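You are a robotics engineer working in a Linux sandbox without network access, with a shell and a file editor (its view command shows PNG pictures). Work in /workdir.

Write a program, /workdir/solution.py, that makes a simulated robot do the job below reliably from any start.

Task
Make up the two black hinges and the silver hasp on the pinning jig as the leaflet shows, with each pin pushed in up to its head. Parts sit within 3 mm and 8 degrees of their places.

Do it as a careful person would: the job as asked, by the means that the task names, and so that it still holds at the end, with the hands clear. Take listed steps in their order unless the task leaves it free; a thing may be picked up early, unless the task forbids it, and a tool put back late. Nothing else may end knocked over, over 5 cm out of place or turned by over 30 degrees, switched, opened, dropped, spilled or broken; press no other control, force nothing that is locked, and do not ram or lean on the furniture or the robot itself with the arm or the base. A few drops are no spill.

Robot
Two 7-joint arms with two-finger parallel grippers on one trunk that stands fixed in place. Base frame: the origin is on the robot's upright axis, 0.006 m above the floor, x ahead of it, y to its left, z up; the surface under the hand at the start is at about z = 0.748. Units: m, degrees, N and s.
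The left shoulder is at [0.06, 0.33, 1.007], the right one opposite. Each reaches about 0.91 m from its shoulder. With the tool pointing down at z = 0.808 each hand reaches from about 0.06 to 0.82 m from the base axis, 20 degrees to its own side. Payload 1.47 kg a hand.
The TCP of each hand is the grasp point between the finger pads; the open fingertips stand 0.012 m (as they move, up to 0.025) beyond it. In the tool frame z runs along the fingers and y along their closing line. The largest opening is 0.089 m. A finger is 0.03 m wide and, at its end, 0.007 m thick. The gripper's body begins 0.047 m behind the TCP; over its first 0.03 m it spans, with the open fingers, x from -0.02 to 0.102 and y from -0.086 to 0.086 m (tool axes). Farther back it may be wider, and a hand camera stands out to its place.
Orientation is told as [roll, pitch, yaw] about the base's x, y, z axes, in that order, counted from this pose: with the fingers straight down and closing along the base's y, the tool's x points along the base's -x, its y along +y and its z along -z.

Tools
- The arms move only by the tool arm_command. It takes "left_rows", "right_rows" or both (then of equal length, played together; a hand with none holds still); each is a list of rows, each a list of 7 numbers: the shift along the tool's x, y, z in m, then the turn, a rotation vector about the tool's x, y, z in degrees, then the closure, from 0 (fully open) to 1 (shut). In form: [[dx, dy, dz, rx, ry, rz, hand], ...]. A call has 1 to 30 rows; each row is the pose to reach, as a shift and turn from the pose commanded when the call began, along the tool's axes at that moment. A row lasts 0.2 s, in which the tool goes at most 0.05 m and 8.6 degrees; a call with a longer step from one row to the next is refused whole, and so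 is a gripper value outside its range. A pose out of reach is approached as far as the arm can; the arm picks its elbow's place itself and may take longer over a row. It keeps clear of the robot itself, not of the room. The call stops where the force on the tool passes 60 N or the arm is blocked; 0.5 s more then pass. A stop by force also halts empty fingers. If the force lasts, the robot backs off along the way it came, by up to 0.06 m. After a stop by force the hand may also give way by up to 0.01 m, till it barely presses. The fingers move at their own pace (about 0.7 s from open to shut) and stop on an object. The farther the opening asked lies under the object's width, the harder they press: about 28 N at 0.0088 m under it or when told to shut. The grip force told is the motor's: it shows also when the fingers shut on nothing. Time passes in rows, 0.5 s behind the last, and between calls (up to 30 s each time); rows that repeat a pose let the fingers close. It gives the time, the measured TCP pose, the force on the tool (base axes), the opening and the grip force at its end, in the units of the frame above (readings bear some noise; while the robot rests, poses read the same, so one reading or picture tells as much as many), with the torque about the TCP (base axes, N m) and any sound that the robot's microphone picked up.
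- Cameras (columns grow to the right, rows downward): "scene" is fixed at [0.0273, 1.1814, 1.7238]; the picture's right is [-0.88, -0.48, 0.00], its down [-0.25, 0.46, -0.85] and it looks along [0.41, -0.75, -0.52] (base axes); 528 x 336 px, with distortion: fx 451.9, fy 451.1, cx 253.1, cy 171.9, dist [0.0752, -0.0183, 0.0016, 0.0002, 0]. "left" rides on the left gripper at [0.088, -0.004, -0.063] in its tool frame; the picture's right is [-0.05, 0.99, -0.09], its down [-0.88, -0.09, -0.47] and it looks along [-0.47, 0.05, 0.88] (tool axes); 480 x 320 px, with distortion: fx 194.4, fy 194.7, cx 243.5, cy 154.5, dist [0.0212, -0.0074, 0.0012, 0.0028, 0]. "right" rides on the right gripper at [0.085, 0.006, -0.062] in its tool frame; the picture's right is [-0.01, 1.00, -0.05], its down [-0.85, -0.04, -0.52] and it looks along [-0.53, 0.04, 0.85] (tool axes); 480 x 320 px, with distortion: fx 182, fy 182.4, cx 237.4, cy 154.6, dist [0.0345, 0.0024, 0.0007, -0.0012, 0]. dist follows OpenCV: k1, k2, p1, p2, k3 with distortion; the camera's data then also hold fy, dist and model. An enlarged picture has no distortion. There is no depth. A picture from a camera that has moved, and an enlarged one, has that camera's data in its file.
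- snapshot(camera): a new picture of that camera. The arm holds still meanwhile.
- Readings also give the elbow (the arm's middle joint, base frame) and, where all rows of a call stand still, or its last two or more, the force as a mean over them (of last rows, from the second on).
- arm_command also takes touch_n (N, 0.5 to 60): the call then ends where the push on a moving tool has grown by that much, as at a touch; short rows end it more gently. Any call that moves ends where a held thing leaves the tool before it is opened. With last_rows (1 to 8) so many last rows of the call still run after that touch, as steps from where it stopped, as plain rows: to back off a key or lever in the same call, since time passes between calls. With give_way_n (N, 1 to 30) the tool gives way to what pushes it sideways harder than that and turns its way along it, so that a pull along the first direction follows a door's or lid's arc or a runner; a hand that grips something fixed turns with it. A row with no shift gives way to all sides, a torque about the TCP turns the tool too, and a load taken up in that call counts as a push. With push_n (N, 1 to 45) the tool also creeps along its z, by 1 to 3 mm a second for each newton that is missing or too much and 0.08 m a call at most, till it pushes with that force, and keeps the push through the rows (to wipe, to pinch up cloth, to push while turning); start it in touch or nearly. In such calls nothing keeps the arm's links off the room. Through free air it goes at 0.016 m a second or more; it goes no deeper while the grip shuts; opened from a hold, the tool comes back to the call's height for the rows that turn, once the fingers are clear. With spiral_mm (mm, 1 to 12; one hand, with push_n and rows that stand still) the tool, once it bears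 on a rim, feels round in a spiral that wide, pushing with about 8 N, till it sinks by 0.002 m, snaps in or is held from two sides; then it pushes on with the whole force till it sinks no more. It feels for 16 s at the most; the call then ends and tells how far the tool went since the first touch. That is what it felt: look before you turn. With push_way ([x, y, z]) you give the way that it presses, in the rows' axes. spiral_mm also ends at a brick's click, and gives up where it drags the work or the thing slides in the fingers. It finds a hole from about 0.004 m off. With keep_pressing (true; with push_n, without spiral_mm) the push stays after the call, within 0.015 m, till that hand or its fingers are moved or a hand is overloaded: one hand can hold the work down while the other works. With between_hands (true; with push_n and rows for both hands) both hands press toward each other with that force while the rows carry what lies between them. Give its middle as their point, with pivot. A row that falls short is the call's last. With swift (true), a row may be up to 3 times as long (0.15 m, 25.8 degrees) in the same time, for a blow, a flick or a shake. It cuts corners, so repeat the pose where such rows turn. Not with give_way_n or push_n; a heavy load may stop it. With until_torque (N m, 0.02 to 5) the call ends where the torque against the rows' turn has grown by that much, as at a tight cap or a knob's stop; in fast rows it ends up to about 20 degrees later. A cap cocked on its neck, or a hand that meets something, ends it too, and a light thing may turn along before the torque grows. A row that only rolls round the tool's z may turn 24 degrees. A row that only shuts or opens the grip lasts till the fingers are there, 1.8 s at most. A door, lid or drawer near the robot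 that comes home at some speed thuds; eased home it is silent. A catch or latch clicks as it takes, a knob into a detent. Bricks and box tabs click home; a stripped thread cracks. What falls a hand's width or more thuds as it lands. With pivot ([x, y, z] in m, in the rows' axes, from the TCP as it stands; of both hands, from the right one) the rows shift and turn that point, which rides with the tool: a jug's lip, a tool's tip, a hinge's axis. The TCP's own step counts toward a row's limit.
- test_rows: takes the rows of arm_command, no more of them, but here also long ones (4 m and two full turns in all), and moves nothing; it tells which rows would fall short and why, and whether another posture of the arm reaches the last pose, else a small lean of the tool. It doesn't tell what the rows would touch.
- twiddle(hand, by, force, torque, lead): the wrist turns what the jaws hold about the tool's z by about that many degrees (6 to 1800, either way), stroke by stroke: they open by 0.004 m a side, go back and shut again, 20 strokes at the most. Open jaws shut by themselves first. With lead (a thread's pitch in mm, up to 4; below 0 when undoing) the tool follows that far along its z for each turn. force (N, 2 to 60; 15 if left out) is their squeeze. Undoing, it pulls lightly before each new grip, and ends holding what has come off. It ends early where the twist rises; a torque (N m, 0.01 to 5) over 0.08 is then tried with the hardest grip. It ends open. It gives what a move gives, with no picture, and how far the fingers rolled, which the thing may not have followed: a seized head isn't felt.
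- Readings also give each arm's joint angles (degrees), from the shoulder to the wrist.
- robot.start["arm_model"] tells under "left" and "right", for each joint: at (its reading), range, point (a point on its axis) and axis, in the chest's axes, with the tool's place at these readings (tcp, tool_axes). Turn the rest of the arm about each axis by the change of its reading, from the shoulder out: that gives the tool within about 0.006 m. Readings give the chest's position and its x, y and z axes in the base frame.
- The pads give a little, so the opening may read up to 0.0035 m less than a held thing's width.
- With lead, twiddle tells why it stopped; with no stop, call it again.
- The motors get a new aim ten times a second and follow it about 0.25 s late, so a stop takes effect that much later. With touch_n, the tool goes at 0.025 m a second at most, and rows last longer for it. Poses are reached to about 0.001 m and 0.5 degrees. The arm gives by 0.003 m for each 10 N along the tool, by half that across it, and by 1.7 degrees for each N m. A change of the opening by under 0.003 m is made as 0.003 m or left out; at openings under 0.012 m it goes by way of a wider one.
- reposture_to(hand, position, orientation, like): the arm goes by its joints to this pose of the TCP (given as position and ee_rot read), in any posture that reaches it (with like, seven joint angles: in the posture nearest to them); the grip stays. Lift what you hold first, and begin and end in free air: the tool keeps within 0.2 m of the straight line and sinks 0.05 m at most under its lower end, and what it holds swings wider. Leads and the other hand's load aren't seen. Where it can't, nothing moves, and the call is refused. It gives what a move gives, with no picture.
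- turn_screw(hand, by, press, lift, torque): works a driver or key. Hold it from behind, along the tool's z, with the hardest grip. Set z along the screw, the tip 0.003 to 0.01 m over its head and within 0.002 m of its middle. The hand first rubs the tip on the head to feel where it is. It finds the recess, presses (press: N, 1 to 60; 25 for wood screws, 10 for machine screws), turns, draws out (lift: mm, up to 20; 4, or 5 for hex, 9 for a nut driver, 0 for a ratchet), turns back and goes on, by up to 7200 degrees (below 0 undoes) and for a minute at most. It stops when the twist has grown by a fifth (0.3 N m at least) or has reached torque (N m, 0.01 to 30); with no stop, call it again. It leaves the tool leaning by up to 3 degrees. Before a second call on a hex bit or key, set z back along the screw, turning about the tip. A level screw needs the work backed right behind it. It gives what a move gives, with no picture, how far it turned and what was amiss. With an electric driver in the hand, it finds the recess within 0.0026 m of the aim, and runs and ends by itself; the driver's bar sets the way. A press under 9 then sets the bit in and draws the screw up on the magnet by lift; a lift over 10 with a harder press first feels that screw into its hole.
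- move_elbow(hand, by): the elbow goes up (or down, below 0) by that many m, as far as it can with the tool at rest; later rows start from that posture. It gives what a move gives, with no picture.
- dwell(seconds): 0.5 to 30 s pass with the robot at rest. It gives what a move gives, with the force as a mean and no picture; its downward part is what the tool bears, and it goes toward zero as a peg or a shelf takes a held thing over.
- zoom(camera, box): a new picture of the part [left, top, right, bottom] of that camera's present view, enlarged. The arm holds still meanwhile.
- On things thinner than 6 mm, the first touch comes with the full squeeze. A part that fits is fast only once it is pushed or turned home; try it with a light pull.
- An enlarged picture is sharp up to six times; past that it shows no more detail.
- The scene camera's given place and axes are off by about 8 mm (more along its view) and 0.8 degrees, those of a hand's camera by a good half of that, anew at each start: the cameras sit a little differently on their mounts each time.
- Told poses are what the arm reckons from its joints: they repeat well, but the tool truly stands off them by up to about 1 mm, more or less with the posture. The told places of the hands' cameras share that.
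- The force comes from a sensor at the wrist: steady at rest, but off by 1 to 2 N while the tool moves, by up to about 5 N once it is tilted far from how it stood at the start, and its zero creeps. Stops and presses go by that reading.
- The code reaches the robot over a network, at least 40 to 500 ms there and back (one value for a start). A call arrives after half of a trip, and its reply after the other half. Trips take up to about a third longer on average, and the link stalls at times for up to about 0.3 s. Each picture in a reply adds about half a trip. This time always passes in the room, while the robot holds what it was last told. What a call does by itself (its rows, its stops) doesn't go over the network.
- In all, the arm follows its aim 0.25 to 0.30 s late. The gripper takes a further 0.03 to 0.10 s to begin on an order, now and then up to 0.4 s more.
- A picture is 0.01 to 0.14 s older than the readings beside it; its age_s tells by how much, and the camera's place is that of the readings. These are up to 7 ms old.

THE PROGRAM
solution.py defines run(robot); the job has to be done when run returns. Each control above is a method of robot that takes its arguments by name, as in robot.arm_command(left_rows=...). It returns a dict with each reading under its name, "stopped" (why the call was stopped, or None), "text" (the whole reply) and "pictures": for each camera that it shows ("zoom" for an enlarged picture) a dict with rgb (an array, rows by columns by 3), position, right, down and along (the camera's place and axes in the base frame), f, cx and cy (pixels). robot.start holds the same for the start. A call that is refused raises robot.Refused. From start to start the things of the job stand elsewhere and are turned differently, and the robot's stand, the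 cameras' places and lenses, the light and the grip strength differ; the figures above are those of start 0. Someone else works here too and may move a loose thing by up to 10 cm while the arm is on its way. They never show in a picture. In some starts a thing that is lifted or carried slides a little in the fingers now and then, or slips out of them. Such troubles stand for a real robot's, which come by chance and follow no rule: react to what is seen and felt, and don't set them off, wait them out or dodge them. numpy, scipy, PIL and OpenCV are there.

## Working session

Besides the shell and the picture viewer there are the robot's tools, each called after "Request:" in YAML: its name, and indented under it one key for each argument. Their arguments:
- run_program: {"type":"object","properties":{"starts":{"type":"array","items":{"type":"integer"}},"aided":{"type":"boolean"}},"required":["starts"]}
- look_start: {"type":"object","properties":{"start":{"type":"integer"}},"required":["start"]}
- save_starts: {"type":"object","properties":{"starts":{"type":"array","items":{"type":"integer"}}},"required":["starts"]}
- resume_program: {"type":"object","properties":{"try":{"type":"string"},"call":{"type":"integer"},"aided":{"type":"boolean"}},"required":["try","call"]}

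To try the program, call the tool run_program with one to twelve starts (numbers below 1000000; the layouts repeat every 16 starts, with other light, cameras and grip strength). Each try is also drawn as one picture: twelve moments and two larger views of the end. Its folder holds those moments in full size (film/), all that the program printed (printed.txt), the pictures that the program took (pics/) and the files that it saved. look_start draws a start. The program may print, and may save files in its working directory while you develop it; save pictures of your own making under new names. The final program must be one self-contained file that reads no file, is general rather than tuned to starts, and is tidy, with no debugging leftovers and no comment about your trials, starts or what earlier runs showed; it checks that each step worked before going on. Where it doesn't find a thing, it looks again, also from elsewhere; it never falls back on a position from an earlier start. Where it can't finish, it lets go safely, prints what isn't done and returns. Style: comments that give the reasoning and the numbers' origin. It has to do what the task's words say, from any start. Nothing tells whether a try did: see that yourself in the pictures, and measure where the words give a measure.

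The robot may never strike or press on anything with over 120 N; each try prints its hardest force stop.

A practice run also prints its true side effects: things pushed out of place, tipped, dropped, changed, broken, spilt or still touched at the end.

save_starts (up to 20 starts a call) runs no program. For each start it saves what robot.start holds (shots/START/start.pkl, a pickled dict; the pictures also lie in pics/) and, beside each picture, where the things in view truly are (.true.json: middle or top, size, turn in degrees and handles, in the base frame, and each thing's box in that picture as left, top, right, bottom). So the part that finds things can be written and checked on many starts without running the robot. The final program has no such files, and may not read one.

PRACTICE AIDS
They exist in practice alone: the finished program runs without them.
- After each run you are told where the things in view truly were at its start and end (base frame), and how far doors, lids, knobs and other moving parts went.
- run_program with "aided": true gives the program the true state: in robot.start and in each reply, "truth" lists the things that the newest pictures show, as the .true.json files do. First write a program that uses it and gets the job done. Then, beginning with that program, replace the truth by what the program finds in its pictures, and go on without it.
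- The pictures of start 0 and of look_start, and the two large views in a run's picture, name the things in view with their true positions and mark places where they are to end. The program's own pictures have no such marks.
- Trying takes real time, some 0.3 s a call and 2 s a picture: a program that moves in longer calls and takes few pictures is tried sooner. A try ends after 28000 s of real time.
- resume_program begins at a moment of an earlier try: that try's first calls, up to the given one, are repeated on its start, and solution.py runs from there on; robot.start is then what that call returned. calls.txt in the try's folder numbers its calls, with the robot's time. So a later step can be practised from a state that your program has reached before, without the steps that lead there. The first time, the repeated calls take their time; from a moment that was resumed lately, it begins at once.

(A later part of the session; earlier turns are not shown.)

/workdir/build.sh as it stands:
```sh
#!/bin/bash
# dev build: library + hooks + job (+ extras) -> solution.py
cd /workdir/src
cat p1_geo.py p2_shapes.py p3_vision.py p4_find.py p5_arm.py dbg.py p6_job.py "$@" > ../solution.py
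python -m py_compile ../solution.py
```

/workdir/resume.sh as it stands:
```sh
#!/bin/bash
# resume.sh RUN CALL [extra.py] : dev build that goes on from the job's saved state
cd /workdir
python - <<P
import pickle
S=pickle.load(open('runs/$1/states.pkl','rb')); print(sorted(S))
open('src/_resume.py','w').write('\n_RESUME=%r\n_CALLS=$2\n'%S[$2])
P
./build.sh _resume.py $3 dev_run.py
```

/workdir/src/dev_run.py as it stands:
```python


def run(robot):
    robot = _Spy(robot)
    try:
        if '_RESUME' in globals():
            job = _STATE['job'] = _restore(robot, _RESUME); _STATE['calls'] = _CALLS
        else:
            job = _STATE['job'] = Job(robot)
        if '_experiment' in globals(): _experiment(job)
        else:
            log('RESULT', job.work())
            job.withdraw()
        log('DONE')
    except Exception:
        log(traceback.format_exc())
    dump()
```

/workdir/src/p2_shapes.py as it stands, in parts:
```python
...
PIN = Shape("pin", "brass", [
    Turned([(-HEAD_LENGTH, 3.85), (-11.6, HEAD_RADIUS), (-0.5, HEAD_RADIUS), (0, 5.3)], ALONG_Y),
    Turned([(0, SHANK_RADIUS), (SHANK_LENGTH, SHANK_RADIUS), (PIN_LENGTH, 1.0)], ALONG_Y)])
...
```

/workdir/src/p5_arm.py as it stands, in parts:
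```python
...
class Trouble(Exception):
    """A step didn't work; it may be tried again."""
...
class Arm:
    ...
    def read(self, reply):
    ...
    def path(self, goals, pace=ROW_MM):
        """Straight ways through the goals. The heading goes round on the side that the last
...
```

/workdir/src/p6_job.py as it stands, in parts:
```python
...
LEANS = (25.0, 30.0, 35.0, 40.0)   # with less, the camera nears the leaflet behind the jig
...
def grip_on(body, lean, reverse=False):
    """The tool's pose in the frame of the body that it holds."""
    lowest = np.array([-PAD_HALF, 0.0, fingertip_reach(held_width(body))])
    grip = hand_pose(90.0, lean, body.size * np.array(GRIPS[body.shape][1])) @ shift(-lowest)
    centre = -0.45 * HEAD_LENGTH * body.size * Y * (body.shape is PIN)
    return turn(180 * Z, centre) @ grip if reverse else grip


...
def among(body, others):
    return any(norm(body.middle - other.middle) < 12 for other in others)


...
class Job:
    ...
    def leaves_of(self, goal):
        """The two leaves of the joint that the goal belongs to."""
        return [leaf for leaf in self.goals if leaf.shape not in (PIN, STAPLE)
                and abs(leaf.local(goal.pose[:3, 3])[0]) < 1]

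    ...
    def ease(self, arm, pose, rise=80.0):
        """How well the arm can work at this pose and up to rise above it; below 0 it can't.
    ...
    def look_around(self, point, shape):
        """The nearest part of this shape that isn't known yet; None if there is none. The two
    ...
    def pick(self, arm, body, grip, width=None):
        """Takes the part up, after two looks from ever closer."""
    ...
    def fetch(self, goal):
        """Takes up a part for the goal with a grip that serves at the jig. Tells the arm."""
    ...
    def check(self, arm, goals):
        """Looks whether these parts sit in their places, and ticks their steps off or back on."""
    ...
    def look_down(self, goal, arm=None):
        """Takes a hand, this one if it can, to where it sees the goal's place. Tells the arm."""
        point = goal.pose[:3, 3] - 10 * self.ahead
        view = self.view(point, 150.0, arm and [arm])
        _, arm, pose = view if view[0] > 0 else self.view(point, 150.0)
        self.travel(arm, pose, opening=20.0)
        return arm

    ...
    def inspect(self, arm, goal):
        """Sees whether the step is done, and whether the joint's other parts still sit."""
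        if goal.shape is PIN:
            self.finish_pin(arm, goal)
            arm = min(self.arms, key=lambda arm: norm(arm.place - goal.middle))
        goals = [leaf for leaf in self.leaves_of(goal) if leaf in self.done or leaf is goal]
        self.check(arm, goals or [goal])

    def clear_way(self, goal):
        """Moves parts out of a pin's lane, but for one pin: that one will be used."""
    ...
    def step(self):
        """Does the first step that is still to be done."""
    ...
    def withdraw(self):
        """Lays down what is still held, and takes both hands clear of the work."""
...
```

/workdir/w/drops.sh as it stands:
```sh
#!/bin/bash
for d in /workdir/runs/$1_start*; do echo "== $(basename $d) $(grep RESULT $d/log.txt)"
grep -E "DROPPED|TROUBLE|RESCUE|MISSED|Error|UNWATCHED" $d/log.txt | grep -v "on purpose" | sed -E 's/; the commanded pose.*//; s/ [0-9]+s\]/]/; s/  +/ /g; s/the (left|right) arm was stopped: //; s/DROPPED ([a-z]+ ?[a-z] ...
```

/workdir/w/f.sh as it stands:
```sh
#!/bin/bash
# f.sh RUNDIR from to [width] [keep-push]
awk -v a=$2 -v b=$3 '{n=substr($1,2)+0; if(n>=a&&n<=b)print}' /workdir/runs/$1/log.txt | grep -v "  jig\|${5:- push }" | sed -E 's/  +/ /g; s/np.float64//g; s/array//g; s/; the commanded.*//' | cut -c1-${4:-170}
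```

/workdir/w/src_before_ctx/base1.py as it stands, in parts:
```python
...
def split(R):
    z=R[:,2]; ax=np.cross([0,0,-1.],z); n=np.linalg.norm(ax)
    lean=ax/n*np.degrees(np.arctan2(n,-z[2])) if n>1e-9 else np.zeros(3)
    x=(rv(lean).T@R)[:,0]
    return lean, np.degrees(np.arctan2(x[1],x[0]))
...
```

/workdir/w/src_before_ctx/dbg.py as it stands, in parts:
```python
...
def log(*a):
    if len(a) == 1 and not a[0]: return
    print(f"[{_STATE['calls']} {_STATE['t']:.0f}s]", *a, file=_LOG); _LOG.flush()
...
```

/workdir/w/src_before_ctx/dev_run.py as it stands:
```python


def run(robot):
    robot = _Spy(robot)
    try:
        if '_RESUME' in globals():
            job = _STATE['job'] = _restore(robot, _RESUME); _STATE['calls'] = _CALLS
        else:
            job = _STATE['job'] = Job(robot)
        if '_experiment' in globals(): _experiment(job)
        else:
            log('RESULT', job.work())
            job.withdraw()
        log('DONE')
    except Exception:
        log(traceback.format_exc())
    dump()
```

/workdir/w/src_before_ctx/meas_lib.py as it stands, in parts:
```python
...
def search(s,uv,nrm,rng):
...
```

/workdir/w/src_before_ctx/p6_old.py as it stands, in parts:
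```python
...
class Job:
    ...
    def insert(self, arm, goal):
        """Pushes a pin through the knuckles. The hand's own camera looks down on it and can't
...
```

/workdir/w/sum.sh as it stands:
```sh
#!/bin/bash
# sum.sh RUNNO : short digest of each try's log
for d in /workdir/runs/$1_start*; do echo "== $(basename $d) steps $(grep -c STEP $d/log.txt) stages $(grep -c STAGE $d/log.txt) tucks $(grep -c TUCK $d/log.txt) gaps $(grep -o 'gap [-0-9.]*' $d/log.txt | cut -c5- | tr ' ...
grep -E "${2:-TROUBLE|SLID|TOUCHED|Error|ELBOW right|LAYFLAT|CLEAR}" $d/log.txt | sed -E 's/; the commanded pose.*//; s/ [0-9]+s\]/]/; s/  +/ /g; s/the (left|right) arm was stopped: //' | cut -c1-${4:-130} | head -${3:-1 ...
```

```bash
cd /workdir && python w/v.py /workdir/runs/034_start49 c546-625 5 0.62 raw; w/f.sh 034_start49 705 1200 170 | grep -v " at \|SLID\| part \|look" | head -30
```

```text
[705 1129s] found outer hinge leaf [664.1 129.7 829.6] yaw -107.9 tilt 0.0 sup 0.93 | err [ 1.1 -0.3 0.6] yaw -108.0 tilt 0
[705 1129s] STAGE 21.39188810661574 left (([-3.07, -9.52, 0. ]), (-17.851956264190864)) [428. -12. 829.56] -135.0
[716 1147s] TOUCHED
[722 1155s] found outer hinge leaf [663.8 129.5 829.6] yaw -107.8 tilt 0.0 sup 0.89 | err [ 0.8 -0.5 0.6] yaw -108.0 tilt 0
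[722 1155s] RESCUE left 11.4 [ 0. 27.52 8.69] (([ -7.64, -23.81, 0. ]), (-17.785133272078145)) (([-20.99, -13.58, 0. ]), (-57.10790387736155)) 3.216703654188983e-14 3.052
[732 1172s] TOUCHED
[732 1172s] RESCUE left 11.4 [ 0. -6.93 4.08] (([-1.53, -4.76, 0. ]), (-17.785133272078152)) (([-4.16, -2.78, 0. ]), (-56.207313277158235)) 3.216703654188983e-14 3.079733
[743 1186s] TOUCHED
[743 1186s] RESCUE left 47.7 [-18.15 21.5 3.67] (([ -7.64, -23.81, 0. ]), (-17.785133272078145)) (([-20.99, -13.58, 0. ]), (-57.10790387736155)) 3.216703654188983e-14 3.0
[753 1198s] TOUCHED
[753 1198s] RESCUE left 50.0 [-43.81 -0. 3.32] (([23.81, -7.64, 0. ]), (72.21486672792186)) (([-17.02, -18.31, 0. ]), (-42.902191413807856)) 3.216703654188983e-14 3.07001
[763 1214s] grip miss [0.23 0.3 0.51] [-0.6 -0.9 2.1]
[764 1216s] gripped 53.6 53.60292883591157 [-2.1 -0.2 4.4] 27.8
[770 1230s] put down [-0.52 1.12 1.13] [-1.5 -0.9 1.4]
[777 1238s] found outer hinge leaf [427.4 -10.2 829.6] yaw 137.2 tilt 0.0 sup 0.94 | err [-0.6 0.8 0.6] yaw 137.0 tilt 0
[777 1238s] carry 17.027587593383963 left (([-18.36, 16.97, 0. ]), (-132.75148593767824))
[787 1256s] grip miss [-0.36 0.49 0.99] [-1. -1.1 2.1]
[788 1257s] gripped 12.5 12.221467767798273 [-0.8 -1.2 3. ] 27.5
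[793 1267s] held outer hinge leaf [754.7 17.5 883.9] yaw -96.0 tilt 0.6 sup 0.85 | err [-0.3 -0.5 0.9] yaw -96.0 tilt 0 slid [ 0.3 -0.03 0.18] [ 0.01 0. -0.77] 12.5
[798 1272s] held outer hinge leaf [754.7 19.8 874.9] yaw -94.6 tilt 0.2 sup 0.85 | err [-0.3 -0.2 0.9] yaw -95.0 tilt 0 slid [0.04 0.03 0.13] [ 0. 0. -0.04] 12.5
[800 1278s] seat [0.38 0.05 0.31] [-1.2 -1.1 1. ]
[804 1282s] placed outer hinge leaf [755.2 20.1 863.9] yaw -95.2 tilt 0.0 sup 0.93 | err [ 0.2 -0.9 -0.1] yaw -95.0 tilt 0 [-0.55 0.08 0.05] [ 0. -0. -0.29]
[804 1282s] RESULT 1
[806 1286s] DONE
```

View /workdir/w/a.png

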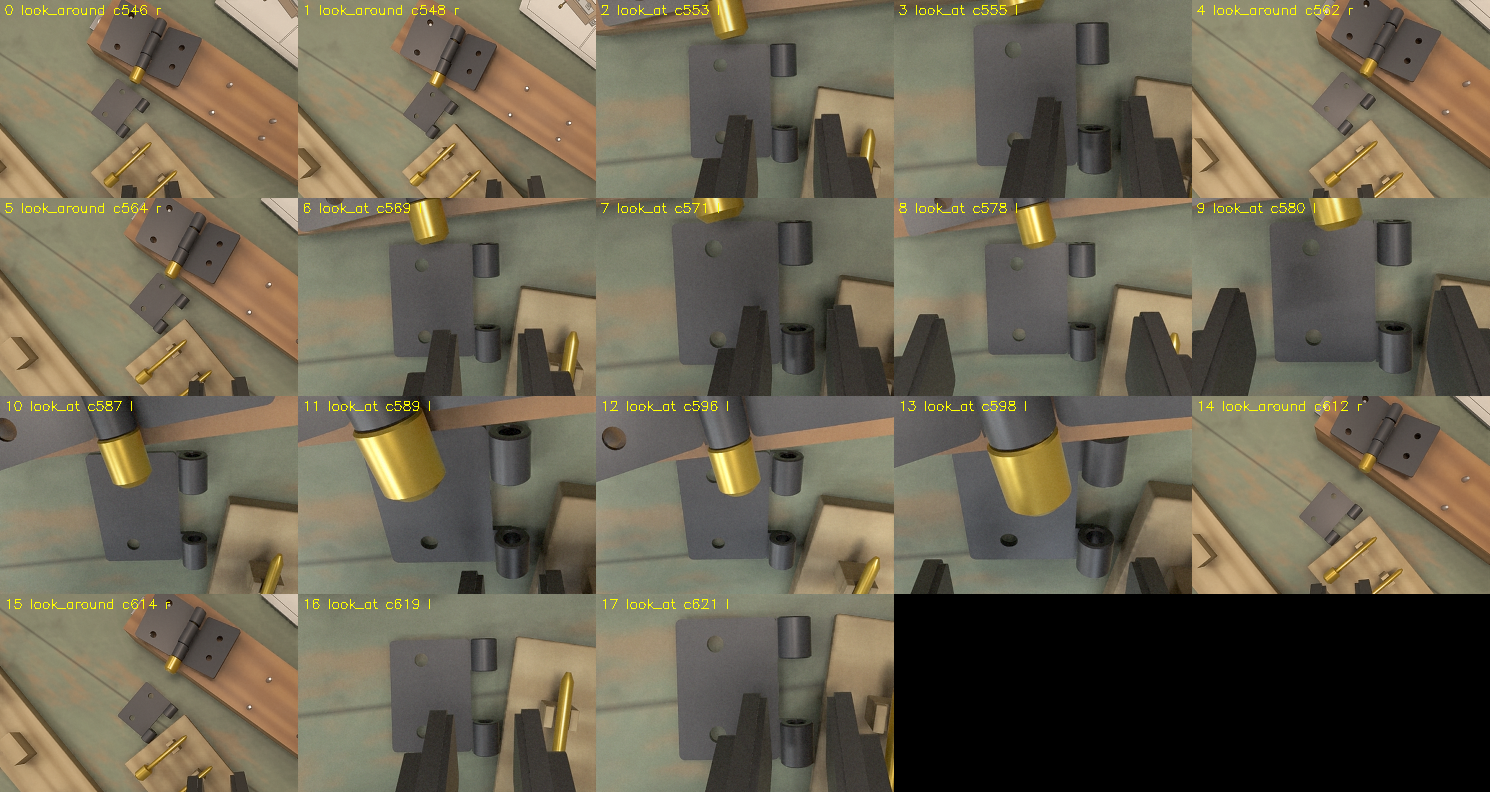

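```bash
cd /workdir && cat > w/slips.py <<'P'
import sys,glob,re,numpy as np
for r in sys.argv[1:]:
  for d in sorted(glob.glob(f'/workdir/runs/{r}_*')):
    L=open(d+'/log.txt').read().split('\n')
    m=[re.search(r'size ([0-9.]+) \[ *(\S+) +(\S+) +([0-9.]+) *\] (\S+)',l) for l in L]; m=[x for x in m if x]
    if not m: continue
    s,x,y,z,a=map(float,m[0].groups()); a=np.radians(a); R=np.array([[np.cos(a),np.sin(a),0],[-np.sin(a),np.cos(a),0],[0,0,1]])
    loc=lambda t: (R@(np.array(t.split(),float)-[x,y,z])).round().astype(int)
    for i,l in enumerate(L):
        if 'TROUBLE' in l and 'left the tool' in l:
            g=max(j for j in range(i) if ' look ' in L[j]); name,p0=re.search(r'look ([a-z ]+) \[([^\]]+)\]',L[g]).groups()
            g2=max(j for j in range(i) if 'gripped' in L[j])
            h=re.search(r' h (\d+)',L[i-1]); n=[k for k in L[i:] if ' look '+name in k]
            p1=re.search(r'look [a-z ]+ \[([^\]]+)\].*?tilt (\S+)',n[0]).groups() if n else None
            print(d[-11:],l[:6],name,'from',loc(p0),'calls after grip',int(l[1:].split()[0])-int(L[g2][1:].split()[0]),'h',h and h[1],'to',p1 and loc(p1[0]),p1 and p1[1])
P
python w/slips.py 026 027 029
```

```text
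026_start32 [143 2 inner hinge leaf from [ 138 -155   -8] calls after grip 11 h 48 to [ 239 -155   -8] 0.0
026_start32 [300 3 inner hinge leaf from [ 240 -155   -8] calls after grip 2 h 83 to [ 240 -155   -8] 0.0
026_start33 [279 3 outer hinge leaf from [-120 -217   -4] calls after grip 3 h 78 to [-114 -163  -17] 0.0
026_start34 [325 4 inner hinge leaf from [-165 -232  -26] calls after grip 3 h 79 to [-34 -62 -26] 0.0
026_start35 [103 1 outer hinge leaf from [-196  -71   -5] calls after grip 1 h None to [-196  -73   -6] 0.0
026_start35 [149 2 inner hinge leaf from [  94 -128   -4] calls after grip 2 h 74 to [  94 -127   -5] 0.0
026_start35 [458 7 pin from [ 290 -210   -6] calls after grip 8 h 75 to [ 110 -266  -24] 0.0
027_start39 [131 2 inner hinge leaf from [315 -32  -3] calls after grip 1 h None to [313 -34  -3] 0.0
027_start42 [157 2 inner hinge leaf from [-310 -119   -1] calls after grip 3 h 78 to [-312 -119   -1] 0.0
027_start43 [327 4 inner hinge leaf from [-356 -139   -2] calls after grip 3 h 81 to [-302 -117   -9] 20.7
027_start43 [522 7 outer hasp leaf from [227 -68  -4] calls after grip 3 h 81 to [ 209 -145  -28] 1.3
027_start46 [67 11 staple from [ 120 -201  -17] calls after grip 2 h 77 to [ 117 -194  -17] 0.5
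027_start46 [597 8 outer hasp leaf from [  46 -166   -4] calls after grip 3 h 76 to [  45 -279  -25] 0.0
027_start46 [623 8 outer hasp leaf from [  44 -279  -25] calls after grip 2 h 74 to [  32 -289  -25] 0.0
027_start46 [779 1 pin from [  64 -319  -26] calls after grip 2 h 73 to [  71 -275  -24] 0.0
029_start48 [69 12 staple from [168 -60 -20] calls after grip 1 h None to [155 -73 -33] 0.0
029_start48 [603 8 pin from [  13 -143   -9] calls after grip 2 h 87 to [  51 -228  -29] 3.8
```

```bash
cd /workdir && python - <<'P'
import sys; sys.path.insert(0,'w'); from ed import Ed
e=Ed('p6_job.py')
e('''        pins = [part for part in self.done if part.shape is PIN]
        if any(goal in self.leaves_of(pin) for pin in pins):
            raise Trouble("a pinned joint has left its place")
        self.clear_way(goal)
        arm = self.fetch(goal)
''','''        self.clear_way(goal)
        pins = [part for part in self.done if part.shape is PIN]
        pinned = any(goal in self.leaves_of(pin) for pin in pins)
        arm = self.lift_joint(goal) if pinned else self.fetch(goal)
''')
e('''        if not self.to_do:   # a last look at the earlier joints, which may have been disturbed
            for pin in pins[::-1]:
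                self.inspect(self.look_down(pin), pin)
''','''        if not self.to_do:   # a last look at the earlier joints: something may have fallen on them
            for pin in pins[::-1]:
                self.check(self.look_down(pin), self.leaves_of(pin))
''')
e('''    # --- At the jig ---
''','''    def lift_joint(self, goal):
        """Takes up a pinned joint that has been jolted onto its pegs. Tells the arm. From farther
        off it can't be brought back, since its other leaf would swing down on the way."""
        body = self.look_around(goal.middle, goal.shape)
        if body is None or not among(body, [goal]):
            raise Trouble("a pinned joint has left its place")
        options = [(arm, grip_on(body, lean)) for arm in self.arms for lean in LEANS]
        arm, grip = max(options, key=lambda option: self.ease(option[0], goal.pose @ option[1]))
        self.pick(arm, body, grip)
        return arm

    # --- At the jig ---
''')
P
cat > src/x2.py <<'P'

def _experiment(job):
    job.troubles = 0; pin = job.goals[3]
    job.check(job.look_down(pin), job.leaves_of(pin))
    while len(job.done) < 4 and job.troubles < 4:
        try: job.step()
        except (Trouble, job.robot.Refused) as t: log('TROUBLE', t); job.troubles += 1
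    job.inspect(job.look_down(pin), pin)
    log('RESULT', len(job.done)); job.withdraw()
P
./resume.sh 030_start49 540 x2.py
```

```text
[49, 75, 182, 206, 244, 285, 304, 388, 412, 516, 540, 615, 731, 821, 853, 856, 882]
```

Request:
resume_program:
  try: "030_start49"
  call: 540
  aided: true

```text
start 49: the program ran to its end; ended at 1038 s after 92 calls; force stops 0; side effects: none; picture: runs/036_start49/film.png
truly, at the start (base frame, m): outer hinge leaf middle [0.568, 0.228, 0.854], turned -111.0 degrees; inner hinge leaf middle [0.509, -0.164, 0.854], turned -74.0 degrees; long hinge pin middle [0.647, 0.086, 0.85], turned -110.0 degrees; outer hinge leaf middle [0.546, 0.139, 0.854], turned 159.0 degrees; inner hinge leaf middle [0.534, -0.252, 0.854], turned -74.0 degrees; long hinge pin middle [0.632, 0.046, 0.85], turned -110.0 degrees; outer hasp leaf middle [0.6, 0.312, 0.854], turned -111.0 degrees; slotted hasp strap middle [0.567, -0.369, 0.854], turned -74.0 degrees; long hinge pin middle [0.618, 0.005, 0.85], turned -110.0 degrees; trunk staple middle [0.666, -0.265, 0.837], turned -16.0 degrees; inner leaf board middle [0.541, -0.278, 0.835], turned -74.0 degrees; pin board middle [0.623, 0.015, 0.837], turned -110.0 degrees; outer leaf board middle [0.568, 0.23, 0.836], turned -111.0 degrees
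truly, at the end (base frame, m): outer hinge leaf middle [0.698, 0.127, 0.829], turned -100.0 degrees; inner hinge leaf middle [0.769, 0.104, 0.869], turned -88.0 degrees; long hinge pin middle [0.647, 0.086, 0.85], turned -109.0 degrees; outer hinge leaf middle [0.768, 0.141, 0.868], turned -88.0 degrees; inner hinge leaf middle [0.534, -0.252, 0.854], turned -74.0 degrees; long hinge pin middle [0.632, 0.045, 0.85], turned -109.0 degrees; outer hasp leaf middle [0.6, 0.312, 0.854], turned -111.0 degrees; slotted hasp strap middle [0.567, -0.369, 0.854], turned -74.0 degrees; long hinge pin middle [0.762, 0.122, 0.864], turned -118.0 degrees; trunk staple middle [0.736, -0.197, 0.868], turned 85.0 degrees; outer leaf board middle [0.568, 0.23, 0.836], turned -111.0 degrees; inner leaf board middle [0.541, -0.278, 0.835], turned -74.0 degrees; pin board middle [0.623, 0.015, 0.837], turned -110.0 degrees; leaflet middle [0.927, -0.138, 0.976], turned -99.0 degrees
```

```bash
cd /workdir && w/f.sh 036_start49 540 1200 170 | grep -v " at \|SLID\| part " | head -40
```

```text
[545 881s] placed outer hinge leaf [763.9 143.2 861.9] yaw -93.9 tilt 22.8 sup 0.47 | err [-4.1 2.2 -6.1] yaw -87.0 tilt 13 [-1.01 0.96 -2.56] [ 1.8 -22.72 0.26]
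[545 881s] placed inner hinge leaf [762.2 103.8 863.9] yaw -94.9 tilt 0.0 sup 0.19 | err [-6.8 0.8 -5.1] yaw -88.0 tilt 16 [-0.12 -0. -0. ] [ 0. 0. -0.02]
[545 881s] STEP 1 outer hinge leaf None
[552 890s] placed outer hinge leaf [763.2 142.5 872.1] yaw -95.9 tilt 18.3 sup 0.52 | err [-4.8 1.5 4.1] yaw -87.0 tilt 13 [ 0.63 -0.79 10.09] [ -8.36 -16.23 0.03]
[558 899s] found outer hinge leaf [697.7 127.1 829.6] yaw -100.2 tilt 0.0 sup 0.97 | err [-0.3 0.1 0.6] yaw -100.0 tilt 0 outer hinge leaf [767.3 141.1 867.8] yaw -87.7 t
[560 905s] look outer hinge leaf [767.5 140.6 867.7] yaw -87.2 tilt 11.9 sup 0.83 | err [-0.5 -0.4 -0.3] yaw -87.0 tilt 13
[562 908s] look outer hinge leaf [767.6 140.4 868.2] yaw -87.2 tilt 11.9 sup 0.84 | err [-0.4 -0.6 0.2] yaw -87.0 tilt 13
[565 912s] TOUCHED
[565 912s] STEP 1 outer hinge leaf None
[570 922s] placed outer hinge leaf [763.1 142.9 871.9] yaw -96.5 tilt 19.5 sup 0.55 | err [-4.9 1.9 3.9] yaw -87.0 tilt 13 [ 0.36 -1. 10.28] [ -9.38 -17.04 -0.35]
[576 930s] found outer hinge leaf [697.8 126.7 829.6] yaw -100.3 tilt 0.0 sup 0.94 | err [-0.2 -0.3 0.6] yaw -100.0 tilt 0 outer hinge leaf [767.8 140.9 865.3] yaw -86.6 
[578 937s] look outer hinge leaf [767.3 140.5 868.8] yaw -87.5 tilt 11.0 sup 0.79 | err [-0.7 -0.5 0.8] yaw -87.0 tilt 13
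[580 939s] look outer hinge leaf [767.8 140.4 868.7] yaw -87.3 tilt 12.6 sup 0.89 | err [-0.2 -0.6 0.7] yaw -87.0 tilt 13
[584 945s] TOUCHED
[584 945s] STEP 1 outer hinge leaf None
[588 950s] placed outer hinge leaf [762.1 142.7 867.6] yaw -96.6 tilt 24.5 sup 0.35 | err [-5.9 1.7 -0.4] yaw -87.0 tilt 13 [ 0.35 -1.4 5.26] [ -6.49 -23.62 -0.8 ]
[593 955s] found outer hinge leaf [698. 127. 829.6] yaw -100.3 tilt 0.0 sup 0.98 | err [-0. 0. 0.6] yaw -100.0 tilt 0 outer hinge leaf [768.2 141.1 866. ] yaw -87.2 tilt 
[595 961s] look outer hinge leaf [767.8 140.5 868.2] yaw -87.2 tilt 13.3 sup 0.85 | err [-0.2 -0.5 0.2] yaw -87.0 tilt 13
[597 963s] look outer hinge leaf [767.7 140.7 867.9] yaw -87.2 tilt 13.3 sup 0.82 | err [-0.3 -0.3 -0.1] yaw -87.0 tilt 13
[602 970s] TOUCHED
[602 970s] STEP 1 outer hinge leaf None
[606 974s] placed outer hinge leaf [762.4 142.5 865.8] yaw -94.8 tilt 22.7 sup 0.41 | err [-5.6 1.5 -2.2] yaw -87.0 tilt 13 [ 0.24 -0.67 2.51] [ -2.88 -22.55 0.31]
[611 980s] found outer hinge leaf [698. 127.4 829.6] yaw -100.2 tilt 0.0 sup 0.96 | err [0. 0.4 0.6] yaw -100.0 tilt 0 outer hinge leaf [769.8 141.4 864. ] yaw -87.5 tilt
[611 980s] found outer hinge leaf [697.7 126.4 830. ] yaw -100.2 tilt 0.8 sup 0.96 | err [-0.3 -0.6 1. ] yaw -100.0 tilt 0 outer hinge leaf [769.8 141.4 864. ] yaw -87.5 
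[613 1007s] look outer hinge leaf [767.6 140.2 868.1] yaw -87.2 tilt 13.0 sup 0.76 | err [-0.4 -0.8 0.1] yaw -87.0 tilt 13
[615 1010s] look outer hinge leaf [767.5 140.6 867.7] yaw -87.4 tilt 13.0 sup 0.82 | err [-0.5 -0.4 -0.3] yaw -87.0 tilt 13
[620 1017s] TOUCHED
[627 1030s] gap -3.52 jig -3.49 leaf 0.32 pin [760.6 123.7 864.2] yaw -95.7 tilt 3.1 sup 0.26 | err [-1.4 1.7 0.2] yaw -118.0 tilt 89
[628 1030s] placed pin [756.1 123.8 863.9] yaw -94.5 tilt 0.0 sup 0.06 | err [-5.9 1.8 -0.1] yaw -118.0 tilt 89 [ 0.04 -0.85 -0. ] [-0. -0. 0.39]
[628 1030s] RESULT 1
[632 1038s] DONE
```

```bash
cd /workdir && python - <<'P'
import sys,re; sys.path.insert(0,'w'); from ed import Ed
e=Ed('p6_job.py')
e('''        self.clear_way(goal)
        pins = [part for part in self.done if part.shape is PIN]
        pinned = any(goal in self.leaves_of(pin) for pin in pins)
        arm = self.lift_joint(goal) if pinned else self.fetch(goal)
''','''        pins = [part for part in self.done if part.shape is PIN]
        if any(goal in self.leaves_of(pin) for pin in pins):   # carried, it would hang folded
            raise Trouble("a pinned joint has left its place")
        self.clear_way(goal)
        arm = self.fetch(goal)
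''')
e(re.search(r'    def lift_joint.*?return arm\n\n',e.s,re.S)[0],'')
P
./build.sh dev_run.py
```

```text
(no output)
```

Request:
run_program:
  starts: [64,65,66,67,68,69]

```text
start 64: the program ran to its end; ended at 884 s after 660 calls; force stops 0; side effects: none; picture: runs/037_start64/film.png
truly, at the start (base frame, m): outer hinge leaf middle [0.67, 0.193, 0.776], turned -136.0 degrees; inner hinge leaf middle [0.617, -0.156, 0.775], turned -155.0 degrees; long hinge pin middle [0.655, 0.038, 0.773], turned -97.0 degrees; outer hinge leaf middle [0.608, 0.134, 0.776], turned -136.0 degrees; inner hinge leaf middle [0.606, -0.257, 0.775], turned -95.0 degrees; long hinge pin middle [0.65, 0.002, 0.773], turned -97.0 degrees; outer hasp leaf middle [0.731, 0.253, 0.776], turned -136.0 degrees; slotted hasp strap middle [0.596, -0.377, 0.775], turned -95.0 degrees; long hinge pin middle [0.646, -0.035, 0.773], turned -97.0 degrees; trunk staple middle [0.71, -0.199, 0.762], turned -113.0 degrees; inner leaf board middle [0.604, -0.283, 0.758], turned -95.0 degrees; pin board middle [0.648, -0.025, 0.761], turned -97.0 degrees; outer leaf board middle [0.671, 0.195, 0.759], turned -136.0 degrees
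truly, at the end (base frame, m): outer hinge leaf middle [0.791, -0.019, 0.789], turned -95.0 degrees; inner hinge leaf middle [0.801, 0.067, 0.789], turned -98.0 degrees; long hinge pin middle [0.782, -0.038, 0.789], turned -96.0 degrees; outer hinge leaf middle [0.806, 0.107, 0.789], turned -95.0 degrees; inner hinge leaf middle [0.786, -0.058, 0.789], turned -99.0 degrees; long hinge pin middle [0.767, -0.163, 0.789], turned -96.0 degrees; outer hasp leaf middle [0.776, -0.144, 0.789], turned -95.0 degrees; slotted hasp strap middle [0.768, -0.212, 0.789], turned -98.0 degrees; long hinge pin middle [0.797, 0.087, 0.789], turned -95.0 degrees; trunk staple middle [0.764, -0.24, 0.793], turned -97.0 degrees; inner leaf board middle [0.604, -0.283, 0.758], turned -95.0 degrees; outer leaf board middle [0.671, 0.194, 0.759], turned -136.0 degrees; pin board middle [0.648, -0.025, 0.761], turned -97.0 degrees; large thumb nut middle [0.706, 0.593, 0.765], turned -116.0 degrees

start 65: the program ran to its end; ended at 897 s after 603 calls; force stops 0; side effects: none; picture: runs/037_start65/film.png
truly, at the start (base frame, m): outer hinge leaf middle [0.568, 0.228, 0.854], turned -111.0 degrees; inner hinge leaf middle [0.509, -0.164, 0.854], turned -74.0 degrees; long hinge pin middle [0.647, 0.086, 0.85], turned -110.0 degrees; outer hinge leaf middle [0.546, 0.139, 0.854], turned 159.0 degrees; inner hinge leaf middle [0.534, -0.252, 0.854], turned -74.0 degrees; long hinge pin middle [0.632, 0.046, 0.85], turned -110.0 degrees; outer hasp leaf middle [0.599, 0.312, 0.854], turned -111.0 degrees; slotted hasp strap middle [0.567, -0.369, 0.854], turned -74.0 degrees; long hinge pin middle [0.618, 0.005, 0.85], turned -110.0 degrees; trunk staple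 middle [0.666, -0.265, 0.837], turned -16.0 degrees; outer leaf board middle [0.568, 0.23, 0.836], turned -111.0 degrees; inner leaf board middle [0.541, -0.277, 0.835], turned -74.0 degrees; pin board middle [0.623, 0.015, 0.837], turned -110.0 degrees
truly, at the end (base frame, m): outer hinge leaf middle [0.766, 0.144, 0.864], turned -93.0 degrees; inner hinge leaf middle [0.763, 0.105, 0.864], turned -97.0 degrees; long hinge pin middle [0.747, 0.001, 0.864], turned -94.0 degrees; outer hinge leaf middle [0.755, 0.02, 0.864], turned -93.0 degrees; inner hinge leaf middle [0.752, -0.019, 0.864], turned -97.0 degrees; long hinge pin middle [0.737, -0.122, 0.864], turned -93.0 degrees; outer hasp leaf middle [0.745, -0.103, 0.864], turned -93.0 degrees; slotted hasp strap middle [0.739, -0.169, 0.864], turned -96.0 degrees; long hinge pin middle [0.758, 0.125, 0.864], turned -94.0 degrees; trunk staple middle [0.736, -0.197, 0.868], turned -96.0 degrees; outer leaf board middle [0.568, 0.23, 0.836], turned -111.0 degrees; inner leaf board middle [0.541, -0.277, 0.835], turned -74.0 degrees; pin board middle [0.623, 0.016, 0.837], turned -110.0 degrees; guide plate middle [0.719, 0.602, 0.851], turned 32.0 degrees; leaflet middle [0.927, -0.138, 0.976], turned -99.0 degrees; back stop middle [0.682, 0.661, 0.851], turned -148.0 degrees

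start 66: the program ran to its end; ended at 931 s after 652 calls; force stops 0; side effects: none; picture: runs/037_start66/film.png
truly, at the start (base frame, m): outer hinge leaf middle [0.562, -0.491, 0.856], turned -111.0 degrees; inner hinge leaf middle [0.667, 0.15, 0.855], turned -88.0 degrees; long hinge pin middle [0.623, -0.149, 0.853], turned -89.0 degrees; outer hinge leaf middle [0.529, -0.578, 0.856], turned -111.0 degrees; inner hinge leaf middle [0.67, 0.066, 0.855], turned -88.0 degrees; long hinge pin middle [0.624, -0.192, 0.853], turned -89.0 degrees; outer hasp leaf middle [0.595, -0.405, 0.856], turned -111.0 degrees; slotted hasp strap middle [0.673, -0.046, 0.855], turned -88.0 degrees; long hinge pin middle [0.625, -0.234, 0.853], turned -89.0 degrees; trunk staple middle [0.673, -0.563, 0.84], turned -71.0 degrees; large thumb nut middle [0.612, 0.384, 0.845], turned -115.0 degrees; large thumb nut middle [0.636, 0.435, 0.845], turned -115.0 degrees; spacer sleeve middle [0.658, 0.484, 0.848], turned -115.0 degrees; back stop middle [0.705, 0.431, 0.854], turned -115.0 degrees; plate board middle [0.705, 0.431, 0.838], turned -115.0 degrees; outer leaf board middle [0.563, -0.489, 0.839], turned -111.0 degrees
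truly, at the end (base frame, m): outer hinge leaf middle [0.784, -0.068, 0.866], turned -95.0 degrees; inner hinge leaf middle [0.765, -0.222, 0.866], turned -99.0 degrees; long hinge pin middle [0.747, -0.32, 0.866], turned -95.0 degrees; outer hinge leaf middle [0.77, -0.185, 0.866], turned -95.0 degrees; inner hinge leaf middle [0.779, -0.105, 0.866], turned -98.0 degrees; long hinge pin middle [0.775, -0.086, 0.866], turned -95.0 degrees; outer hasp leaf middle [0.756, -0.303, 0.866], turned -95.0 degrees; slotted hasp strap middle [0.748, -0.366, 0.866], turned -97.0 degrees; long hinge pin middle [0.761, -0.203, 0.866], turned -95.0 degrees; trunk staple middle [0.744, -0.392, 0.869], turned -97.0 degrees; large thumb nut middle [0.612, 0.384, 0.845], turned -115.0 degrees; outer leaf board middle [0.563, -0.489, 0.839], turned -111.0 degrees; large thumb nut middle [0.636, 0.435, 0.845], turned -115.0 degrees; back stop middle [0.705, 0.431, 0.854], turned -115.0 degrees; pin board middle [0.626, -0.223, 0.84], turned -89.0 degrees; plate board middle [0.705, 0.431, 0.838], turned -115.0 degrees

start 67: the program ran to its end; ended at 1393 s after 779 calls; force stops 0; side effects: none; picture: runs/037_start67/film.png
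truly, at the start (base frame, m): outer hinge leaf middle [0.751, 0.209, 0.702], turned -102.0 degrees; inner hinge leaf middle [0.65, -0.156, 0.704], turned 103.0 degrees; long hinge pin middle [0.55, -0.343, 0.701], turned 100.0 degrees; outer hinge leaf middle [0.734, 0.128, 0.702], turned -102.0 degrees; inner hinge leaf middle [0.634, -0.087, 0.704], turned 103.0 degrees; long hinge pin middle [0.544, -0.309, 0.701], turned 100.0 degrees; outer hasp leaf middle [0.768, 0.291, 0.702], turned -102.0 degrees; slotted hasp strap middle [0.613, 0.006, 0.704], turned 103.0 degrees; long hinge pin middle [0.538, -0.274, 0.701], turned 100.0 degrees; trunk staple middle [0.525, 0.047, 0.69], turned -61.0 degrees; pin board middle [0.538, -0.283, 0.69], turned 100.0 degrees; inner leaf board middle [0.63, -0.066, 0.688], turned 103.0 degrees
truly, at the end (base frame, m): outer hinge leaf middle [0.799, 0.051, 0.713], turned -94.0 degrees; inner hinge leaf middle [0.796, 0.017, 0.713], turned -96.0 degrees; long hinge pin middle [0.792, 0.034, 0.713], turned -94.0 degrees; outer hinge leaf middle [0.789, -0.057, 0.713], turned -94.0 degrees; inner hinge leaf middle [0.786, -0.092, 0.713], turned -96.0 degrees; long hinge pin middle [0.782, -0.074, 0.713], turned -94.0 degrees; outer hasp leaf middle [0.779, -0.165, 0.713], turned -94.0 degrees; slotted hasp strap middle [0.772, -0.224, 0.713], turned -96.0 degrees; long hinge pin middle [0.772, -0.182, 0.713], turned -94.0 degrees; trunk staple middle [0.77, -0.248, 0.716], turned -95.0 degrees; pin board middle [0.538, -0.283, 0.69], turned 100.0 degrees; outer leaf board middle [0.752, 0.211, 0.687], turned -102.0 degrees; large thumb nut middle [0.703, 0.456, 0.693], turned -115.0 degrees; large thumb nut middle [0.725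, 0.501, 0.693], turned -115.0 degrees; back stop middle [0.786, 0.496, 0.701], turned -115.0 degrees; plate board middle [0.786, 0.496, 0.688], turned -115.0 degrees

start 68: the program ran to its end; ended at 750 s after 559 calls; force stops 0; side effects: none; picture: runs/037_start68/film.png
truly, at the start (base frame, m): outer hinge leaf middle [0.558, 0.119, 0.757], turned -89.0 degrees; inner hinge leaf middle [0.6, -0.251, 0.759], turned -107.0 degrees; long hinge pin middle [0.598, -0.049, 0.756], turned -114.0 degrees; outer hinge leaf middle [0.56, 0.043, 0.757], turned -89.0 degrees; inner hinge leaf middle [0.577, -0.326, 0.759], turned -107.0 degrees; long hinge pin middle [0.584, -0.081, 0.756], turned -114.0 degrees; outer hasp leaf middle [0.557, 0.194, 0.757], turned -89.0 degrees; slotted hasp strap middle [0.548, -0.425, 0.759], turned -107.0 degrees; long hinge pin middle [0.57, -0.113, 0.756], turned -114.0 degrees; trunk staple middle [0.688, 0.008, 0.744], turned 36.0 degrees; outer leaf board middle [0.558, 0.12, 0.742], turned -89.0 degrees; pin board middle [0.575, -0.105, 0.745], turned -114.0 degrees; inner leaf board middle [0.571, -0.347, 0.743], turned -107.0 degrees
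truly, at the end (base frame, m): outer hinge leaf middle [0.75, 0.016, 0.766], turned -86.0 degrees; inner hinge leaf middle [0.755, -0.115, 0.766], turned -90.0 degrees; long hinge pin middle [0.752, -0.199, 0.765], turned -87.0 degrees; outer hinge leaf middle [0.754, -0.083, 0.766], turned -86.0 degrees; inner hinge leaf middle [0.751, -0.015, 0.766], turned -90.0 degrees; long hinge pin middle [0.749, -0.1, 0.766], turned -86.0 degrees; outer hasp leaf middle [0.757, -0.183, 0.766], turned -86.0 degrees; slotted hasp strap middle [0.759, -0.237, 0.766], turned -89.0 degrees; long hinge pin middle [0.745, 0.0, 0.766], turned -86.0 degrees; trunk staple middle [0.759, -0.259, 0.769], turned 92.0 degrees; inner leaf board middle [0.571, -0.347, 0.743], turned -107.0 degrees; spacer sleeve middle [0.637, 0.44, 0.751], turned -46.0 degrees; large thumb nut middle [0.671, 0.405, 0.749], turned -46.0 degrees; large thumb nut middle [0.706, 0.37, 0.749], turned -46.0 degrees; back stop middle [0.696, 0.462, 0.757], turned -46.0 degrees; plate board middle [0.696, 0.462, 0.743], turned -46.0 degrees

start 69: the program ran to its end; ended at 801 s after 614 calls; force stops 0; side effects: none; picture: runs/037_start69/film.png
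truly, at the start (base frame, m): outer hinge leaf middle [0.595, 0.101, 0.765], turned -117.0 degrees; inner hinge leaf middle [0.664, -0.347, 0.762], turned -77.0 degrees; long hinge pin middle [0.649, -0.075, 0.761], turned -78.0 degrees; outer hinge leaf middle [0.555, 0.02, 0.765], turned -117.0 degrees; inner hinge leaf middle [0.683, -0.431, 0.762], turned -77.0 degrees; long hinge pin middle [0.658, -0.115, 0.761], turned -78.0 degrees; outer hasp leaf middle [0.629, 0.17, 0.765], turned 86.0 degrees; slotted hasp strap middle [0.709, -0.544, 0.762], turned -77.0 degrees; long hinge pin middle [0.667, -0.156, 0.761], turned -78.0 degrees; trunk staple middle [0.718, 0.104, 0.747], turned 143.0 degrees; pin board middle [0.666, -0.145, 0.748], turned -78.0 degrees; inner leaf board middle [0.689, -0.456, 0.745], turned -77.0 degrees; outer leaf board middle [0.596, 0.102, 0.746], turned -117.0 degrees; leaflet middle [0.919, -0.143, 0.868], turned -88.0 degrees
truly, at the end (base frame, m): outer hinge leaf middle [0.772, 0.043, 0.773], turned -89.0 degrees; inner hinge leaf middle [0.772, 0.004, 0.773], turned -93.0 degrees; long hinge pin middle [0.765, -0.097, 0.773], turned -89.0 degrees; outer hinge leaf middle [0.771, -0.078, 0.773], turned -89.0 degrees; inner hinge leaf middle [0.771, -0.116, 0.773], turned -92.0 degrees; long hinge pin middle [0.766, 0.023, 0.773], turned -89.0 degrees; outer hasp leaf middle [0.77, -0.198, 0.773], turned -89.0 degrees; slotted hasp strap middle [0.769, -0.263, 0.773], turned -92.0 degrees; long hinge pin middle [0.764, -0.217, 0.773], turned -89.0 degrees; trunk staple middle [0.769, -0.29, 0.777], turned 90.0 degrees; large thumb nut middle [0.642, 0.48, 0.752], turned -56.0 degrees; inner leaf board middle [0.689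, -0.456, 0.745], turned -77.0 degrees; large thumb nut middle [0.61, 0.528, 0.752], turned -56.0 degrees; pin board middle [0.666, -0.145, 0.748], turned -78.0 degrees; outer leaf board middle [0.596, 0.102, 0.746], turned -117.0 degrees; spacer sleeve middle [0.579, 0.574, 0.755], turned -56.0 degrees
```

```bash
cd /workdir; w/drops.sh 037; w/sum.sh 037 "DRAG|DRAWOUT|Traceback" | cut -c1-200
```

```text
== 037_start64 [658 881s] RESULT None
[71] T:slip 
== 037_start65 [601 893s] RESULT None

== 037_start66 [650 928s] RESULT None
[114] T: outer hinge leaf doesn't go down into its place 
== 037_start67 [777 1386s] RESULT None
[140] T: inner hinge leaf isn't where it was 
== 037_start68 [557 747s] RESULT None

== 037_start69 [612 798s] RESULT None

== 037_start64 steps 11 stages 1 tucks 3 gaps 41.43 -0.52 41.80 -0.35 25.77 -0.43  [658 881s] RESULT None
== 037_start65 steps 10 stages 0 tucks 0 gaps 40.93 -0.34 40.38 -0.41 26.74 -0.18  [601 893s] RESULT None
== 037_start66 steps 11 stages 1 tucks 0 gaps 38.19 -0.07 39.97 -0.14 24.72 0.08  [650 928s] RESULT None
== 037_start67 steps 11 stages 7 tucks 4 gaps 35.13 -0.43 36.28 -0.41 23.96 -0.28  [777 1386s] RESULT None
== 037_start68 steps 10 stages 0 tucks 0 gaps 33.27 -0.47 33.52 -0.22 22.13 0.04  [557 747s] RESULT None
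== 037_start69 steps 10 stages 1 tucks 1 gaps 40.01 -0.24 40.75 -0.29 39.52 -0.28  [612 798s] RESULT None
```

```bash
cd /workdir && w/f.sh 037_start66 85 135 190 | grep -v " at \| part "; echo; w/f.sh 037_start67 125 175 190 | grep -v " at \| part "
```

```text
[86 135s] look outer hinge leaf [ 562.5 -489.9 856.2] yaw -110.7 tilt 0.0 sup 0.95
[88 137s] look outer hinge leaf [ 562.3 -490.3 856. ] yaw -110.7 tilt 0.0 sup 0.92
[94 145s] grip miss [ 0.12 -0.18 0.05] [-0.2 -0.7 0.2]
[95 146s] gripped 11.5 11.651632709937337 [ 0. -0.7 0.5] 28.0
[100 155s] held outer hinge leaf [783.6 -70.3 885.3] yaw -97.2 tilt 0.2 sup 0.92 slid [-0.06 0.09 -0.1 ] [-0. 0. -0.33] 11.5
[103 157s] held outer hinge leaf [782.5 -67.9 877.2] yaw -96.8 tilt 0.1 sup 0.87 slid [-0.02 -0.03 -0.05] [-0. 0. -0.03] 11.5
[107 163s] seat [-0.25 0.41 4.92] [-0.4 -1. 0. ]
[109 168s] seat [-0.11 0.63 4.43] [-0.5 -1.1 -0.3]
[111 173s] seat [-0.34 0.3 4.43] [-0.2 -0.6 -0.5]
[113 178s] seat [-0.3 0.51 4.33] [-0.4 -1.3 0. ]
[114 182s] TROUBLE the outer hinge leaf doesn't go down into its place
[114 182s] STEP 1 outer hinge leaf None
[119 192s] put down [ 0.02 0.78 -0.41] [ 0.3 -1.4 0.5]
[128 204s] found outer hinge leaf [526.1 -44.6 833.5] yaw -59.5 tilt 0.0 sup 0.97
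[128 204s] carry 22.620008202628085 right (([ 12.67, -21.55, 0. ]), (30.453543018944284))
[133 214s] look outer hinge leaf [523.8 -42.3 832.5] yaw -59.6 tilt 0.0 sup 0.93
[135 216s] look outer hinge leaf [524. -43.2 832.3] yaw -59.6 tilt 0.0 sup 0.94

[131 249s] put down [-0.5 -0.2 0.84] [ 0.4 0.4 -0.5]
[133 253s] carry 18.887051779242796 left (([ -8.92, -33.84, 0. ]), (-15.23978735959776))
[138 262s] look inner hinge leaf [459.5 -12.8 683.7] yaw -105.2 tilt 0.3 sup 0.97
[140 265s] look inner hinge leaf [457.5 -14.9 684. ] yaw -104.5 tilt 0.3 sup 0.00
[140 265s] TROUBLE the inner hinge leaf isn't where it was
[140 265s] STEP 2 inner hinge leaf None
[148 279s] found inner hinge leaf [518.2 -4.6 683.7] yaw -104.1 tilt 0.0 sup 0.87
[148 279s] carry 19.87154461286497 left (([ -8.55, -33.94, 0. ]), (-14.141327862187433))
[153 290s] look inner hinge leaf [518.6 -5.2 683.8] yaw -104.3 tilt 0.0 sup 0.96
[155 293s] look inner hinge leaf [518.8 -5.6 683.6] yaw -104.3 tilt 0.0 sup 0.98
[161 303s] grip miss [-0.18 -0.68 0.47] [ 0. -0.6 1.9]
[162 304s] gripped 10.9 10.708245086699177 [-0.3 -0.3 1.8] 27.7
[167 313s] held inner hinge leaf [794.1 15.6 732.4] yaw -94.8 tilt 0.1 sup 0.89 slid [ 0.58 -0.27 -0.07] [-0. -0. 0.15] 10.9
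[170 316s] held inner hinge leaf [794.5 16.1 724.2] yaw -95.3 tilt 0.3 sup 0.89 slid [ 0.04 -0.07 -0.11] [-0. -0. 0.01] 10.9
[172 322s] seat [ 0.49 -0.03 -0.15] [-0.1 -0.4 0.4]
```

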